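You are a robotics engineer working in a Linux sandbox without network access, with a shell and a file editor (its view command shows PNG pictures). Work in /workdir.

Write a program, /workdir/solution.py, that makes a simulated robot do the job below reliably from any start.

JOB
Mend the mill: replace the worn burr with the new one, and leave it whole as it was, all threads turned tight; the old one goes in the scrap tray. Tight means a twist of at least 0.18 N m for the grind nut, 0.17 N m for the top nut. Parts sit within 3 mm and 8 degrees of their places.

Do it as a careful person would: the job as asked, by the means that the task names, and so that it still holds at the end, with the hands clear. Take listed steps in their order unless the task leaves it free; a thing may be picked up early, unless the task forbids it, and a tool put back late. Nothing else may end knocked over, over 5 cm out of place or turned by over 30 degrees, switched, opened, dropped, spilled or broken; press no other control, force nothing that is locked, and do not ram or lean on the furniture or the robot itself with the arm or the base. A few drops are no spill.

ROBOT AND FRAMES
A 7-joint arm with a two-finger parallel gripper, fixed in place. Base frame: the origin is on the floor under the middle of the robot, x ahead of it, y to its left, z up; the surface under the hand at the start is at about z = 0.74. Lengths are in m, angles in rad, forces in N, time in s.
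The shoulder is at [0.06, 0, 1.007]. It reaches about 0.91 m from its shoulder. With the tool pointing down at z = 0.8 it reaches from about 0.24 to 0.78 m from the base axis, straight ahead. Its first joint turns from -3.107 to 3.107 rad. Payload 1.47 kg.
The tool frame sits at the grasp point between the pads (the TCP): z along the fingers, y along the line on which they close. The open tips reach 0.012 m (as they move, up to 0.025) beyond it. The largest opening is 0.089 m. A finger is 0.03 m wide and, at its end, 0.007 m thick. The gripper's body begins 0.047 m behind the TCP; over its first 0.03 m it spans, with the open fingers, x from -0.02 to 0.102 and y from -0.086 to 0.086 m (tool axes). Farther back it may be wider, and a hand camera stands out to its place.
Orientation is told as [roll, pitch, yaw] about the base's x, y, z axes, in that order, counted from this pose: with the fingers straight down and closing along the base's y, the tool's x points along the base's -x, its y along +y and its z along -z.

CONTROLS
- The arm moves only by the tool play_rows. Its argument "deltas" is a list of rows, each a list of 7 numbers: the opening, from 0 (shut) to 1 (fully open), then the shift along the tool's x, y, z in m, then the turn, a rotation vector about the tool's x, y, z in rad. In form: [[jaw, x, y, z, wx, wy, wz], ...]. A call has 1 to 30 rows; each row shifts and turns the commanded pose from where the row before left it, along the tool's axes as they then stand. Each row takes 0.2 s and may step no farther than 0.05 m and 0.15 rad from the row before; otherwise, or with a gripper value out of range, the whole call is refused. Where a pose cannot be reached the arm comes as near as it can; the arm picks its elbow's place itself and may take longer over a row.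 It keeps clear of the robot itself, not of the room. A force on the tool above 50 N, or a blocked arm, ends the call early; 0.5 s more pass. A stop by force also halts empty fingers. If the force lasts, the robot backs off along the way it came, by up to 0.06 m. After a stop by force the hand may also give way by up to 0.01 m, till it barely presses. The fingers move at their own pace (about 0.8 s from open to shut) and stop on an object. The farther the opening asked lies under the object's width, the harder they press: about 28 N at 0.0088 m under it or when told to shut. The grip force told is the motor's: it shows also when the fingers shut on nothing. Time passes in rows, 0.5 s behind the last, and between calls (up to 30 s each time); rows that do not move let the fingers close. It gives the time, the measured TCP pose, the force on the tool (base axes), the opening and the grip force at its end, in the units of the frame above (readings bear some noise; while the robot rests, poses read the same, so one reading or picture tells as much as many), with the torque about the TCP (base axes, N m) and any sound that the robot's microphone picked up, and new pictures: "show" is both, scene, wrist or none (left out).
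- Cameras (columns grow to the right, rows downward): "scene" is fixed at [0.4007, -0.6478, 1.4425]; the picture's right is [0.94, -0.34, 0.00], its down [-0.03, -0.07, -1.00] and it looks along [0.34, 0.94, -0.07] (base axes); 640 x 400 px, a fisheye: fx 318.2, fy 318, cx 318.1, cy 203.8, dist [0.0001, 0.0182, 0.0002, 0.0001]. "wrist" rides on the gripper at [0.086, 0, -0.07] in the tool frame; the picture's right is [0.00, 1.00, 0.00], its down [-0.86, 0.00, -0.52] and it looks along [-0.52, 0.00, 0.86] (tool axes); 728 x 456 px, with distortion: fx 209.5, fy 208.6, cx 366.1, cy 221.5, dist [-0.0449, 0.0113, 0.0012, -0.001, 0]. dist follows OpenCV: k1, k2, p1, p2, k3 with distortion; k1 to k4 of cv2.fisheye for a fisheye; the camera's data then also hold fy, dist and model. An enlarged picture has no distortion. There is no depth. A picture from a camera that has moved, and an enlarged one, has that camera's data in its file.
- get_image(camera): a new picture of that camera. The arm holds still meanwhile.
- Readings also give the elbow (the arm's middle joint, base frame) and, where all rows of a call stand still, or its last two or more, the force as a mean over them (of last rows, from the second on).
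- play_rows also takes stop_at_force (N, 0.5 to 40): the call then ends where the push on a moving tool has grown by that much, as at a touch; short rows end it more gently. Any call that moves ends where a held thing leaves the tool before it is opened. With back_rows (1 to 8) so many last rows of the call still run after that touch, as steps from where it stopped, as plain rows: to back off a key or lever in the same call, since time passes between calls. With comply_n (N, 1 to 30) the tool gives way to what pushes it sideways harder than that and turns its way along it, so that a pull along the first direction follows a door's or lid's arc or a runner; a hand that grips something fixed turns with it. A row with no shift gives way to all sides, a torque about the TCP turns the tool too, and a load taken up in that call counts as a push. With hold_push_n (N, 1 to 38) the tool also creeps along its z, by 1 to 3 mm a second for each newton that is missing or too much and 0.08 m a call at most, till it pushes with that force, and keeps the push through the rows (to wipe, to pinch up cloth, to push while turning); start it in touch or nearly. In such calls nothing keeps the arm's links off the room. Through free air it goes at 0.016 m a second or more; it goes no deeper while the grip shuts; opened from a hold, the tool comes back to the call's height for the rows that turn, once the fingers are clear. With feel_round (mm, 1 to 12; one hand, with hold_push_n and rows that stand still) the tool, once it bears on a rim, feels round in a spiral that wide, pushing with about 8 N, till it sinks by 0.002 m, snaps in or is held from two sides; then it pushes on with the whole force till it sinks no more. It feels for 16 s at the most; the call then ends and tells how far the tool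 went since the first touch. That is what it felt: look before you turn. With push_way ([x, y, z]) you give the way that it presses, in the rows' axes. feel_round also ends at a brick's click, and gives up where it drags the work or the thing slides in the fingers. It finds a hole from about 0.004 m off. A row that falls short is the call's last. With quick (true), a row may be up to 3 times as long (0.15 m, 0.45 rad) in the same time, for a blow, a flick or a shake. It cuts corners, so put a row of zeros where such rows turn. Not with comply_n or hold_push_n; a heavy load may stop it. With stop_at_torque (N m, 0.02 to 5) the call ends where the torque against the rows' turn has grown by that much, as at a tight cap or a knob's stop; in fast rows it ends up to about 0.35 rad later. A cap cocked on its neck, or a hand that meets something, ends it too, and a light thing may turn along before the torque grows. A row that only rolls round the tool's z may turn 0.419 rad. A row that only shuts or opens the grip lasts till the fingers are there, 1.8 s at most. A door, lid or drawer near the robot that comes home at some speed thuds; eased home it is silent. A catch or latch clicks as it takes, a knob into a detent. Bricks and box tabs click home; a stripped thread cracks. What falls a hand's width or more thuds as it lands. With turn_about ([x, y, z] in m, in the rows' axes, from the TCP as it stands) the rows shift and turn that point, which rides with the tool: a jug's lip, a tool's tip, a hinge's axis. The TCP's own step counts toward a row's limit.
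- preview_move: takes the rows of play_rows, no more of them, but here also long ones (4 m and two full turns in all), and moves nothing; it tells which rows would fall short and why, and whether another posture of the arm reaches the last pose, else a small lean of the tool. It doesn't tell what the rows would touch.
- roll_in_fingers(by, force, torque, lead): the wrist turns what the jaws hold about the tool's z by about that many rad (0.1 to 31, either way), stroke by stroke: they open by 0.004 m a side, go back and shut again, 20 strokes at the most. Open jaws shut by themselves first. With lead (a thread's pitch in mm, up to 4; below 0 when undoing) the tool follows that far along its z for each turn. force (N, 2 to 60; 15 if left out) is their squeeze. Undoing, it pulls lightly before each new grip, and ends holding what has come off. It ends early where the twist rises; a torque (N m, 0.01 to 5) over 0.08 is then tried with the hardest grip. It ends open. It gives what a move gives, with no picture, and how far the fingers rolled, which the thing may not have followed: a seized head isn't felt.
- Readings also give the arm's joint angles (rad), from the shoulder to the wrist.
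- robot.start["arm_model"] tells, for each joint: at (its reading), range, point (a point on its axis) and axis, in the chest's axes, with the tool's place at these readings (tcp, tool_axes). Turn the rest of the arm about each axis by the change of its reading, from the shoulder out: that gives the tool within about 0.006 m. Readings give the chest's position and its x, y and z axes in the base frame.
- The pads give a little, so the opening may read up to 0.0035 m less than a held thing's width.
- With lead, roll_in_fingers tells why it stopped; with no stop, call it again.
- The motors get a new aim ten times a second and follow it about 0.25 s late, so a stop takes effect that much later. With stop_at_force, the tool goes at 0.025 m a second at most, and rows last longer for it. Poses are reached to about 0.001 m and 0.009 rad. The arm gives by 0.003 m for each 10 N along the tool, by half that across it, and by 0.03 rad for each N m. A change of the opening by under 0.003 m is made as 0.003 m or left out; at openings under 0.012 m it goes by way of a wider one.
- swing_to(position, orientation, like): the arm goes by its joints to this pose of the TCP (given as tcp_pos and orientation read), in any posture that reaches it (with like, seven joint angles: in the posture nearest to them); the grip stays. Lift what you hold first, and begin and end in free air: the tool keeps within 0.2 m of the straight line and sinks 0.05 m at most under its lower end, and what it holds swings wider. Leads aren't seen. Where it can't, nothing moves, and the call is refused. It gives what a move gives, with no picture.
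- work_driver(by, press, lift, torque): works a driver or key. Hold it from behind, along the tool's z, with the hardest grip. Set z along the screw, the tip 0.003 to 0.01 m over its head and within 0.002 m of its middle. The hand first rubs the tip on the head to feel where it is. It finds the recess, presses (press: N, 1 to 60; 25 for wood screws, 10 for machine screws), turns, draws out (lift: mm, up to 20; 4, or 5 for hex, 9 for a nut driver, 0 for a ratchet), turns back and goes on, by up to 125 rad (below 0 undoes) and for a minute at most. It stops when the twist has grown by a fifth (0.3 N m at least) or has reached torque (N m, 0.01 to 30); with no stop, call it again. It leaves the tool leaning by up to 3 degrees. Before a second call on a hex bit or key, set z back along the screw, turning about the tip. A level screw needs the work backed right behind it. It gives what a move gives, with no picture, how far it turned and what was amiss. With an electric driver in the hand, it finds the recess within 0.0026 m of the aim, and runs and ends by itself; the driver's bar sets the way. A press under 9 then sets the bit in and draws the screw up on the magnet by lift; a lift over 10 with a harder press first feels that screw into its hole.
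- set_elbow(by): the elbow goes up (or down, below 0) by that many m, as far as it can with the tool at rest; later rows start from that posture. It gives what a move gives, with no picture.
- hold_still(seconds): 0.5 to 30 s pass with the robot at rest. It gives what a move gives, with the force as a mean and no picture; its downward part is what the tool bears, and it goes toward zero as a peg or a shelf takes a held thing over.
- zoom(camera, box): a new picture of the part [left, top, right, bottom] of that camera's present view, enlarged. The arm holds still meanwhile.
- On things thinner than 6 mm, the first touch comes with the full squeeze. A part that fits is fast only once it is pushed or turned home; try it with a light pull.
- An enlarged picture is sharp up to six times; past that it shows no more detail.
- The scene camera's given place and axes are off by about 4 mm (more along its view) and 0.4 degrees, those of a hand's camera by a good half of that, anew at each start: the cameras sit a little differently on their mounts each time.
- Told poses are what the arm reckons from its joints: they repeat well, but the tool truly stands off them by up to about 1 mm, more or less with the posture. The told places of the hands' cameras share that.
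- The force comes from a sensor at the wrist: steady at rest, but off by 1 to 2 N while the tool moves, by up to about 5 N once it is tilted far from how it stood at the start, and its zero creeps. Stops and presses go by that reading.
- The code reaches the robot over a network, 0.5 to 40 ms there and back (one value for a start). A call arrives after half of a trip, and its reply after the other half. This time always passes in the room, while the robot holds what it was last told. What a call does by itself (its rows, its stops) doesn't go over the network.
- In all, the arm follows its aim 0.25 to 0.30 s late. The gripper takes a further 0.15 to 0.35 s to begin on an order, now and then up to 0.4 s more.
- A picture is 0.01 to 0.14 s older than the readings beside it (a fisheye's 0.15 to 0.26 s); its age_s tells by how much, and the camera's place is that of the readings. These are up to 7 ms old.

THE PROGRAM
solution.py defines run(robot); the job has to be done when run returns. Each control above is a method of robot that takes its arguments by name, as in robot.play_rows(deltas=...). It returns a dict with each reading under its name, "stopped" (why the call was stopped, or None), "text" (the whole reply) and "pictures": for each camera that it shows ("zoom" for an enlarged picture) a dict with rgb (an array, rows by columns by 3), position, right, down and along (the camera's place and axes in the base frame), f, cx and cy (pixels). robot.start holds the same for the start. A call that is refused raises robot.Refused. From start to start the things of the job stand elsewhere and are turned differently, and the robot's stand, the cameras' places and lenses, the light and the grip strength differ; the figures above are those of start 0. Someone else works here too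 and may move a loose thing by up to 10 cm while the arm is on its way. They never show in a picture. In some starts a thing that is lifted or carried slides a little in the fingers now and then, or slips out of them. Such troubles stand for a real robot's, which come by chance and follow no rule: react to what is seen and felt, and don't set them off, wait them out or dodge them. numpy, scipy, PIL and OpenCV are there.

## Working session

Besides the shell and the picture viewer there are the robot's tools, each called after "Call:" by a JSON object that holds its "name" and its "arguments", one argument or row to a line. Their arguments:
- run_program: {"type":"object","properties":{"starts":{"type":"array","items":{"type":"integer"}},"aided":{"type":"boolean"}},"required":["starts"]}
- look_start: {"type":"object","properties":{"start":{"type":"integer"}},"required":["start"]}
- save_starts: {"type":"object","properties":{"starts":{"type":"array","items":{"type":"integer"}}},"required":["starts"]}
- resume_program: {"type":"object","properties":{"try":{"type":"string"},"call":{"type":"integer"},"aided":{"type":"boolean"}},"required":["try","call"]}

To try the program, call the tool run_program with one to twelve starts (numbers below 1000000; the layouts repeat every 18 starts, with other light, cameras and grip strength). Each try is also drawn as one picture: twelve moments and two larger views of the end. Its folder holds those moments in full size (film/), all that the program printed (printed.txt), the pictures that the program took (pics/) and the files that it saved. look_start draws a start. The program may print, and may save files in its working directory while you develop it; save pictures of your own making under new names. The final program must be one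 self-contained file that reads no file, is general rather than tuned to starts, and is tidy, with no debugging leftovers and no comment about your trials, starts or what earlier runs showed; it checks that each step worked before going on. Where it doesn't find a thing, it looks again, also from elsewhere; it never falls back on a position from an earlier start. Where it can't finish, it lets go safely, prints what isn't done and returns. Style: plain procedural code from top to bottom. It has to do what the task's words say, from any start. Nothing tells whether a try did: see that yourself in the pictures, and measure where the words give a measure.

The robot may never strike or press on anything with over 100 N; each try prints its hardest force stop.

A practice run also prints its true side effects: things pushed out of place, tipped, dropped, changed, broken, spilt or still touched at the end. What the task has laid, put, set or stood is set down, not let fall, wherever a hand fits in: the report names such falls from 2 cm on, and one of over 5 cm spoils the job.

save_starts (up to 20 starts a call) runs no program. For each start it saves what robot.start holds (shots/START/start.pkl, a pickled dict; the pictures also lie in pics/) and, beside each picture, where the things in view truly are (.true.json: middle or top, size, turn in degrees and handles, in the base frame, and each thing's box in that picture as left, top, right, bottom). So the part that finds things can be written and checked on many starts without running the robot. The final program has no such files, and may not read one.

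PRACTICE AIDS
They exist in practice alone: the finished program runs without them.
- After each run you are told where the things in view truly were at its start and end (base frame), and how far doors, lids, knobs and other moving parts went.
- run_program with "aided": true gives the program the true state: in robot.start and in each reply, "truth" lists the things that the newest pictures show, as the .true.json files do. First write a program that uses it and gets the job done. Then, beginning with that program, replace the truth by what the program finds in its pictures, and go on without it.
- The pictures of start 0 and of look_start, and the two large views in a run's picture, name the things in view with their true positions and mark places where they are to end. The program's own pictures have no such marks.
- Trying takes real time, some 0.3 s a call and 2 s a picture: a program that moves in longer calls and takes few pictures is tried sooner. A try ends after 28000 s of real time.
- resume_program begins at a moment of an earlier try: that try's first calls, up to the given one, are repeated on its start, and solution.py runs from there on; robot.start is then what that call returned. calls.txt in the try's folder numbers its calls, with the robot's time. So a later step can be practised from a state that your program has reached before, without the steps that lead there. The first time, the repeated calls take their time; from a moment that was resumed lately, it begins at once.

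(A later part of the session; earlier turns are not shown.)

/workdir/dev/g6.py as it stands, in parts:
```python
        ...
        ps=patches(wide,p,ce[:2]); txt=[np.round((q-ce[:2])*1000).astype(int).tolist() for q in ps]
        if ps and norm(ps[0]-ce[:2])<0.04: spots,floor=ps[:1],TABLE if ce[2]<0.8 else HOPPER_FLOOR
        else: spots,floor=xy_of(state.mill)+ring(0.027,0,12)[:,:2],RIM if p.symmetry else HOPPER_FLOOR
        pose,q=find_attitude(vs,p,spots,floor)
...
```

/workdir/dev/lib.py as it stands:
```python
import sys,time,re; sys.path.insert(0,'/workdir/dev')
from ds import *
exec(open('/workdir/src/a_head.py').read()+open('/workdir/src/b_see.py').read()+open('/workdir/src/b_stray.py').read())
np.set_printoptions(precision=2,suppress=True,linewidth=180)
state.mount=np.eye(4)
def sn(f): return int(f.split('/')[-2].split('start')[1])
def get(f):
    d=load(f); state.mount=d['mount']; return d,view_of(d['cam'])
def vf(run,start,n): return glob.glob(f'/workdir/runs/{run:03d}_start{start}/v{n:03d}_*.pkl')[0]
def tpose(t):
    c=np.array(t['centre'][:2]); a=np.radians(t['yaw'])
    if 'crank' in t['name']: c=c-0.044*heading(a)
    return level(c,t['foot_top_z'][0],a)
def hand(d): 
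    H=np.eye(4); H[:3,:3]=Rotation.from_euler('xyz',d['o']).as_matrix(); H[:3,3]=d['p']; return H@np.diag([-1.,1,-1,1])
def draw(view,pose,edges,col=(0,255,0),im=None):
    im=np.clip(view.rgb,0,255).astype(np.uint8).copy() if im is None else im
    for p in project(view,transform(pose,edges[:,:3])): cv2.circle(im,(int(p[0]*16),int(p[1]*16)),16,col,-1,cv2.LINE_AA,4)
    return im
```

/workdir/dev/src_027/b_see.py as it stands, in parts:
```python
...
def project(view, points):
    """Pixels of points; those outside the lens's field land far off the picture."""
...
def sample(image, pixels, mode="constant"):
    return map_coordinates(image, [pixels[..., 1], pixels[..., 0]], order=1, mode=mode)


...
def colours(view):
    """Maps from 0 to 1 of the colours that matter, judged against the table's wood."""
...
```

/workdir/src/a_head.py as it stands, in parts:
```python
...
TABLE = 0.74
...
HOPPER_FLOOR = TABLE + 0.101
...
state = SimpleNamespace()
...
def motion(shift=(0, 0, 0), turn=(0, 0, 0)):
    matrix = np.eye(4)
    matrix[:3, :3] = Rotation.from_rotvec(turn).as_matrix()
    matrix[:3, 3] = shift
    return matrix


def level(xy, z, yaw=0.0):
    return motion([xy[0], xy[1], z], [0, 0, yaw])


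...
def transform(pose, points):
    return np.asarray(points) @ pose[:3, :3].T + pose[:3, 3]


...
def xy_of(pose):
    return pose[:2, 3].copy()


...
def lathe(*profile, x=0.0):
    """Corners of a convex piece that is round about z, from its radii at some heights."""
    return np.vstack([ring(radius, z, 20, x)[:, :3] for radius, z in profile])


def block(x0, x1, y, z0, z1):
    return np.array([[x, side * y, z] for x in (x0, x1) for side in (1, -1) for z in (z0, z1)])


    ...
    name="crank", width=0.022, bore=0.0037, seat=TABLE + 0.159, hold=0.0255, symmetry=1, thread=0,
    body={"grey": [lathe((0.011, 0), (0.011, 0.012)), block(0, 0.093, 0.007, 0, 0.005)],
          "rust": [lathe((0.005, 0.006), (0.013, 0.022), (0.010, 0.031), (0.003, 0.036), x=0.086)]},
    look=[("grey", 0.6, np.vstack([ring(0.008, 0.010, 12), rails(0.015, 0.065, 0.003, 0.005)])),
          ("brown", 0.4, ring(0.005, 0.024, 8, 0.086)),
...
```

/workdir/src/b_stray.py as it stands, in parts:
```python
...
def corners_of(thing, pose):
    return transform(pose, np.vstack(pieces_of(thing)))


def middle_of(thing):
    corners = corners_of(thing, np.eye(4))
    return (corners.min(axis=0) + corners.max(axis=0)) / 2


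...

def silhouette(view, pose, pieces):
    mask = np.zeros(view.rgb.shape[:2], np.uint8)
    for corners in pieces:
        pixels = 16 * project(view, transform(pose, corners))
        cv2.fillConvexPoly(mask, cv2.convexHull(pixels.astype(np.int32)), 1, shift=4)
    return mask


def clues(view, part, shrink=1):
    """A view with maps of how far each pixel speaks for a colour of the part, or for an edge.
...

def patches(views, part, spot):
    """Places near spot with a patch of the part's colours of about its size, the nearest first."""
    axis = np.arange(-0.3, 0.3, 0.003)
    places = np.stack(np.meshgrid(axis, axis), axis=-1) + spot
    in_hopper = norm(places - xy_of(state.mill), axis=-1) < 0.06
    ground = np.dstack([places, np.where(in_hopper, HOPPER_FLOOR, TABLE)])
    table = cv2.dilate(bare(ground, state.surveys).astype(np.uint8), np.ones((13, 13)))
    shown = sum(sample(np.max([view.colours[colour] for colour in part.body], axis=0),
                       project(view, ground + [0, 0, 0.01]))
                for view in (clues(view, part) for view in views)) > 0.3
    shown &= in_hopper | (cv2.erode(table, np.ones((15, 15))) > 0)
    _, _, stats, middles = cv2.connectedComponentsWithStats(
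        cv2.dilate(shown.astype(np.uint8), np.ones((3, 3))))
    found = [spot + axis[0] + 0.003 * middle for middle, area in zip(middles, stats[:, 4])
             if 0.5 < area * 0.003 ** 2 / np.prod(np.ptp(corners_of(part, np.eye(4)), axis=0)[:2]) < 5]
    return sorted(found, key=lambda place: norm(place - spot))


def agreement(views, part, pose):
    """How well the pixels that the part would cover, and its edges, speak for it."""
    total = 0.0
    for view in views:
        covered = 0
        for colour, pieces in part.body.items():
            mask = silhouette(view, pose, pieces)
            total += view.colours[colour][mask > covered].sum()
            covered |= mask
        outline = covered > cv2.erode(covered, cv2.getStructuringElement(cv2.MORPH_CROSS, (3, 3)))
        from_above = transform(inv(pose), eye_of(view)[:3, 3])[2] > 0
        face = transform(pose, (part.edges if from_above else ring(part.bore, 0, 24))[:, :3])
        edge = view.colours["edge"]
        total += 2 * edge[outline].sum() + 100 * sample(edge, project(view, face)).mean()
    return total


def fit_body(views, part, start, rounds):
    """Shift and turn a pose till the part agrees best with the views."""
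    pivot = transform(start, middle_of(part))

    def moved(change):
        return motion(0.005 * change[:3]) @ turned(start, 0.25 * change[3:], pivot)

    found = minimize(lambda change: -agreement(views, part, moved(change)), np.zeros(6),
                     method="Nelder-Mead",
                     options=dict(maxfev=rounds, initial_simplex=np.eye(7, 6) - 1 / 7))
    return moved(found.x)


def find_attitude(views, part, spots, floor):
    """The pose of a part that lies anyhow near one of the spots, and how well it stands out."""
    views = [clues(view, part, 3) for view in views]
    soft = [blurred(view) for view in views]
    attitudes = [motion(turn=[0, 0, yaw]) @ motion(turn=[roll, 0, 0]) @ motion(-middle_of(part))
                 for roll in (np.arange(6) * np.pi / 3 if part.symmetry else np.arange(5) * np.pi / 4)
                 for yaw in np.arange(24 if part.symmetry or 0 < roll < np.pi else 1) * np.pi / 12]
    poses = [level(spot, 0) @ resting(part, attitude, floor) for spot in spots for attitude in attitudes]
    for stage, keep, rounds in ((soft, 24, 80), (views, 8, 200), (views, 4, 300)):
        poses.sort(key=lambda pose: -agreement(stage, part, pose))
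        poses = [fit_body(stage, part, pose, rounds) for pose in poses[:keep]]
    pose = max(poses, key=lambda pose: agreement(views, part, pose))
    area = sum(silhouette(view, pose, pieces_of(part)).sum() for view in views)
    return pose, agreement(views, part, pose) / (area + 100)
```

View /tmp/c.png

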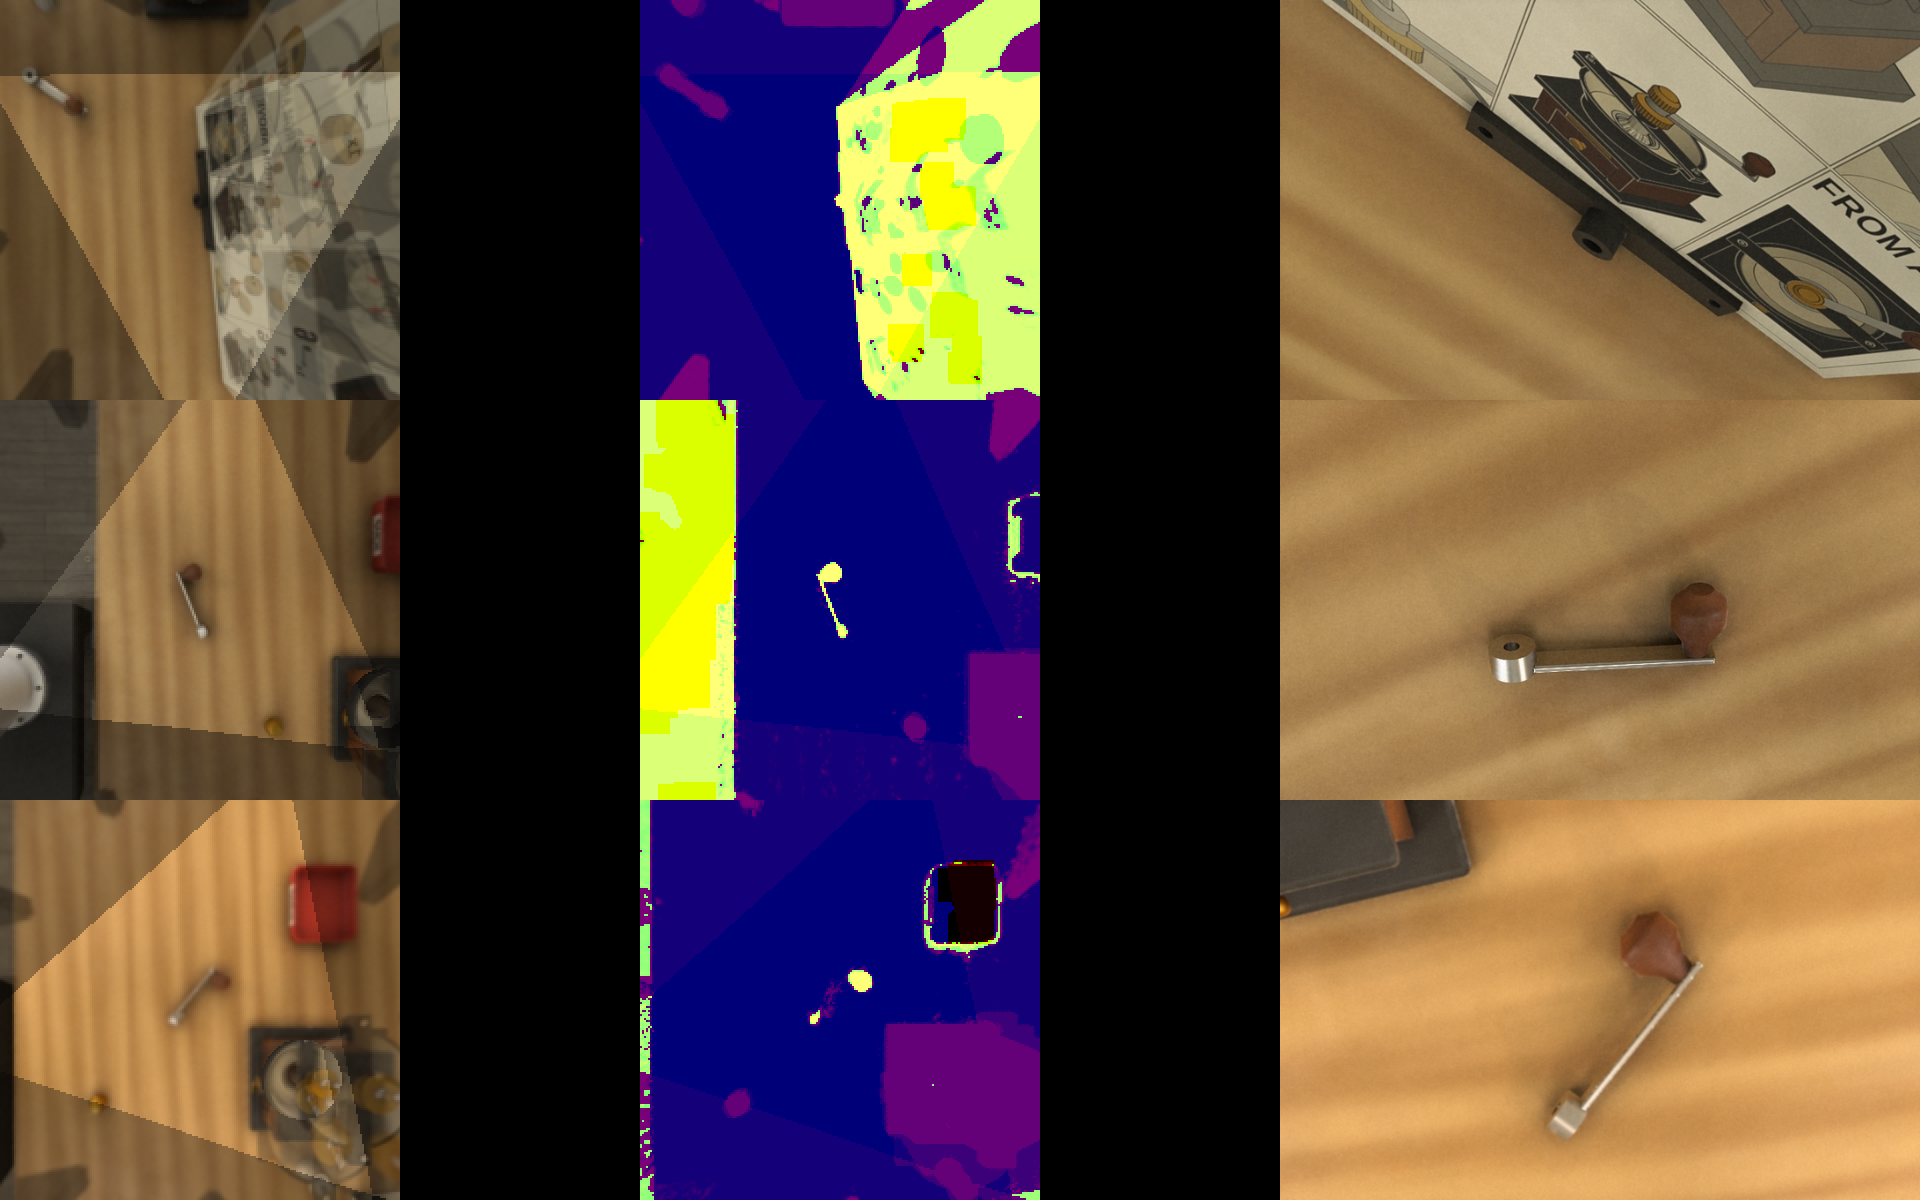

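```bash
cd /workdir/src; python - <<'E'
s=open('b_stray.py').read()
s=s.replace('''def middle_of(thing):
    corners = corners_of(thing, np.eye(4))
    return (corners.min(axis=0) + corners.max(axis=0)) / 2
''','''def patch_of(part):
    """The colour that a part is told by, and the middle and the area of its pieces in that colour."""
    colour, pieces = next(iter(part.body.items()))
    low, high = np.vstack(pieces).min(axis=0), np.vstack(pieces).max(axis=0)
    return SimpleNamespace(colour=colour, middle=(low + high) / 2, area=np.prod((high - low)[:2]))
''')
a=s.index('def patches('); b=s.index('def agreement(')
s=s[:a]+'''def patches(views, part, spot):
    """Places near spot with a patch of the part's colour of about its size, the nearest first."""
    patch, cell = patch_of(part), 0.003
    axis = np.arange(-100, 101) * cell
    places = np.stack(np.meshgrid(axis, axis), axis=-1) + spot
    points = np.dstack([places, floor_at(places) + 0.01])
    shown = sum(sample(clues(view, part).colours[patch.colour], project(view, points))
                for view in views) > 0.3
    _, _, stats, middles = cv2.connectedComponentsWithStats(shown.astype(np.uint8))
    found = [places[0, 0] + cell * middle for middle, area in zip(middles, stats[:, 4])
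             if 0.25 < area * cell ** 2 / patch.area < 3]
    return sorted(found, key=lambda place: norm(place - spot))


'''+s[b:]
s=s.replace('''def silhouette(''','''def floor_at(places):
    return np.where(norm(places - xy_of(state.mill), axis=-1) < 0.06, HOPPER_FLOOR, TABLE)


def silhouette(''')
s=s.replace("pivot = transform(start, middle_of(part))","pivot = transform(start, patch_of(part).middle)")
s=s.replace('''    attitudes = [motion(turn=[0, 0, yaw]) @ motion(turn=[roll, 0, 0]) @ motion(-middle_of(part))
                 for roll in (np.arange(6) * np.pi / 3 if part.symmetry else np.arange(5) * np.pi / 4)
''','''    rolls = np.arange(6) * np.pi / 3 if part.symmetry else np.arange(5) * np.pi / 4
    attitudes = [level((0, 0), 0, yaw) @ motion(turn=[roll, 0, 0]) @ motion(-patch_of(part).middle)
                 for roll in rolls
''')
open('b_stray.py','w').write(s)
s=open('a_head.py').read()
s=s.replace('''    body={"grey": [lathe((0.011, 0), (0.011, 0.012)), block(0, 0.093, 0.007, 0, 0.005)],
          "rust": [lathe((0.005, 0.006), (0.013, 0.022), (0.010, 0.031), (0.003, 0.036), x=0.086)]},
''','''    body={"rust": [lathe((0.005, 0.006), (0.013, 0.022), (0.010, 0.031), (0.003, 0.036), x=0.086)],
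          "grey": [lathe((0.011, 0), (0.011, 0.012)), block(0, 0.093, 0.007, 0, 0.005)]},
''')
open('a_head.py','w').write(s)
E
cd ../dev; cat >> lib.py <<'E'
def middle_of(thing):
    corners = corners_of(thing, np.eye(4))
    return (corners.min(axis=0) + corners.max(axis=0)) / 2
E
sed -i 's/if ps and norm(ps\[0\]-ce\[:2\])<0.04/if ps and norm(ps[0]-ce[:2])<0.06/; s/ring(0.027,0,12)\[:,:2\]/ring(0.028,0,24)[:,:2]/' g6.py; python g6.py
```

```text
 0 topnut    tilt   0 est     1 yaw   -39     7 err [-0.  -0.3  0.7] low 100.9 q 0.53 2s [[-1, -1], [-39, 8]]
 1 crank     tilt  74 est    94 yaw   -61   -63 err [ 1.   1.2 -0.4] low 1.1 q 0.49 3s [[18, -37], [192, -193]]
 1 topnut    tilt   0 est     1 yaw    -2     4 err [-0.3  2.1  1.2] low 101.4 q 0.57 2s [[-1, 2], [23, -29]]
10 topnut    tilt 180 est   172 yaw    41    36 err [ 0.4 -1.6  1.3] low 0.5 q 0.69 2s [[1, -1]]
10 crank     tilt  74 est    97 yaw  -153  -155 err [ 0.7 -2.  -6.6] low -5.3 q 0.55 3s [[-39, -17], [88, -238]]
10 newburr   tilt 102 est   101 yaw    -9   170 err [-0.3 -0.3 -0.4] low -0.1 q 0.58 2s [[-1, -1], [281, 282], [286, -284]]
11 crank     tilt  74 est    83 yaw   -61   -61 err [-0.1 -1.6 -3.2] low -1.9 q 0.50 3s [[23, -37], [209, -141]]
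11 grindnut  tilt 180 est   180 yaw    61    37 err [ 0.1 -1.3 -0.5] low -0.5 q 0.66 2s [[0, -1]]
11 topnut    tilt 180 est   174 yaw  -109     0 err [-0.5 -1.3  1.7] low 1.0 q 0.67 2s [[0, -1]]
11 newburr   tilt 102 est   101 yaw   -47   -39 err [-0.8 -0.5 -0.4] low -0.2 q 0.57 2s [[-1, 1]]
 2 crank     tilt 165 est   168 yaw   130   129 err [ 1.9  0.1 -2.5] low -4.8 q 0.57 3s [[-28, 33], [-169, -2]]
 2 topnut    tilt 180 est   176 yaw    27   139 err [0.7 0.3 0. ] low -0.7 q 0.65 2s [[2, 2]]
 3 grindnut  tilt 131 est   131 yaw   -84   -75 err [-0.5 -0.5 -0.1] low 101.4 q 0.48 2s [[3, 1], [22, 39]]
 3 crank     tilt 165 est   167 yaw  -121  -120 err [-0.4 -0.1 -1.8] low -3.6 q 0.53 3s [[-24, -37], [-163, -238]]
 3 topnut    tilt 126 est    21 yaw    71   159 err [-0.8  0.6  2.8] low 102.5 q 0.45 2s [[-2, 3], [16, 43]]
 4 bridge    tilt   0 est     1 yaw   -89   -88 err [-0.2 -0.2  0.2] low 124.5 q 0.18 4s []
 4 grindnut  tilt 180 est   179 yaw   154   -22 err [-0.3  0.3  1.1] low 0.7 q 0.67 2s [[0, 0]]
 5 crank     tilt  74 est    83 yaw   -12   -14 err [-1.5 -0.2 -3.9] low -3.4 q 0.53 3s [[39, -12], [130, -113], [207, -141]]
 5 topnut    tilt  90 est    92 yaw   -79   101 err [-1.2  0.3  0.4] low 0.9 q 0.72 2s [[-3, 0]]
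 5 newburr   tilt 102 est   103 yaw    63    60 err [-0.4 -0.6 -1. ] low -0.9 q 0.67 2s [[-2, -1]]
 6 bridge    tilt  60 est     9 yaw   -96    -6 err [  35.2 -358.8  117.9] low 113.4 q 0.00 2s []
 6 wornburr  tilt 102 est   102 yaw    78    66 err [0.5 0.1 0.4] low 0.6 q 0.56 2s [[-1, 0], [140, 74]]
 6 topnut    tilt 180 est   178 yaw  -169   -15 err [1.1 0.4 1.7] low 1.1 q 0.67 2s [[1, 0]]
 6 crank     tilt  74 est    79 yaw   -30   -30 err [ 0.  -0.3 -2.8] low -2.7 q 0.58 3s [[36, -25]]
 6 grindnut  tilt 180 est   178 yaw    46   -48 err [0.6 0.2 0.7] low 0.2 q 0.66 2s [[1, 0]]
 6 newburr   tilt 106 est   107 yaw   155    60 err [0.7 0.5 0.6] low 99.8 q 0.11 3s []
 7 crank     tilt  74 est    85 yaw  -112  -111 err [-1.5 -2.  -7.9] low -8.4 q 0.60 3s [[-15, -42], [262, -85]]
 7 topnut    tilt 180 est   178 yaw  -125    16 err [-1.1 -0.9  0.2] low -0.4 q 0.68 2s [[-1, -1]]
 7 newburr   tilt 102 est   102 yaw  -152    36 err [-0.8 -1.  -1.9] low -1.6 q 0.69 2s [[-3, 0], [-195, -93]]
 7 bridge    tilt  90 est    91 yaw  -107    73 err [-0.3 -1.4 -2.2] low -2.5 q 0.60 2s [[-4, 0]]
 8 crank     tilt  90 est   100 yaw   -50   -48 err [-0.5 -0.9  0.2] low -1.7 q 0.51 3s [[30, -30], [128, -152], [179, -90], [238, -162]]
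 8 topnut    tilt 180 est   172 yaw   108    13 err [ 0.4 -0.9  2.9] low 2.1 q 0.61 2s [[1, 0], [152, -143]]
 8 newburr   tilt 102 est   102 yaw    23   -99 err [-0.3 -0.8  1.1] low 1.4 q 0.61 2s [[0, -1], [296, 79]]
 8 grindnut  tilt 180 est   179 yaw  -130   -29 err [ 0.2 -0.7  1. ] low 0.7 q 0.67 2s [[1, 0]]
 9 crank     tilt  74 est    85 yaw   -49   -50 err [ 0.6  2.1 -1.7] low -1.1 q 0.52 3s [[24, -32]]
 9 wornburr  tilt 102 est   102 yaw    41   121 err [ 1.7  0.6 -2.2] low -1.9 q 0.54 2s [[0, -1], [195, -130]]
 9 newburr   tilt   0 est   160 yaw   114   -43 err [ 18.3  10.8 -30.8] low 67.6 q 0.05 3s []
```

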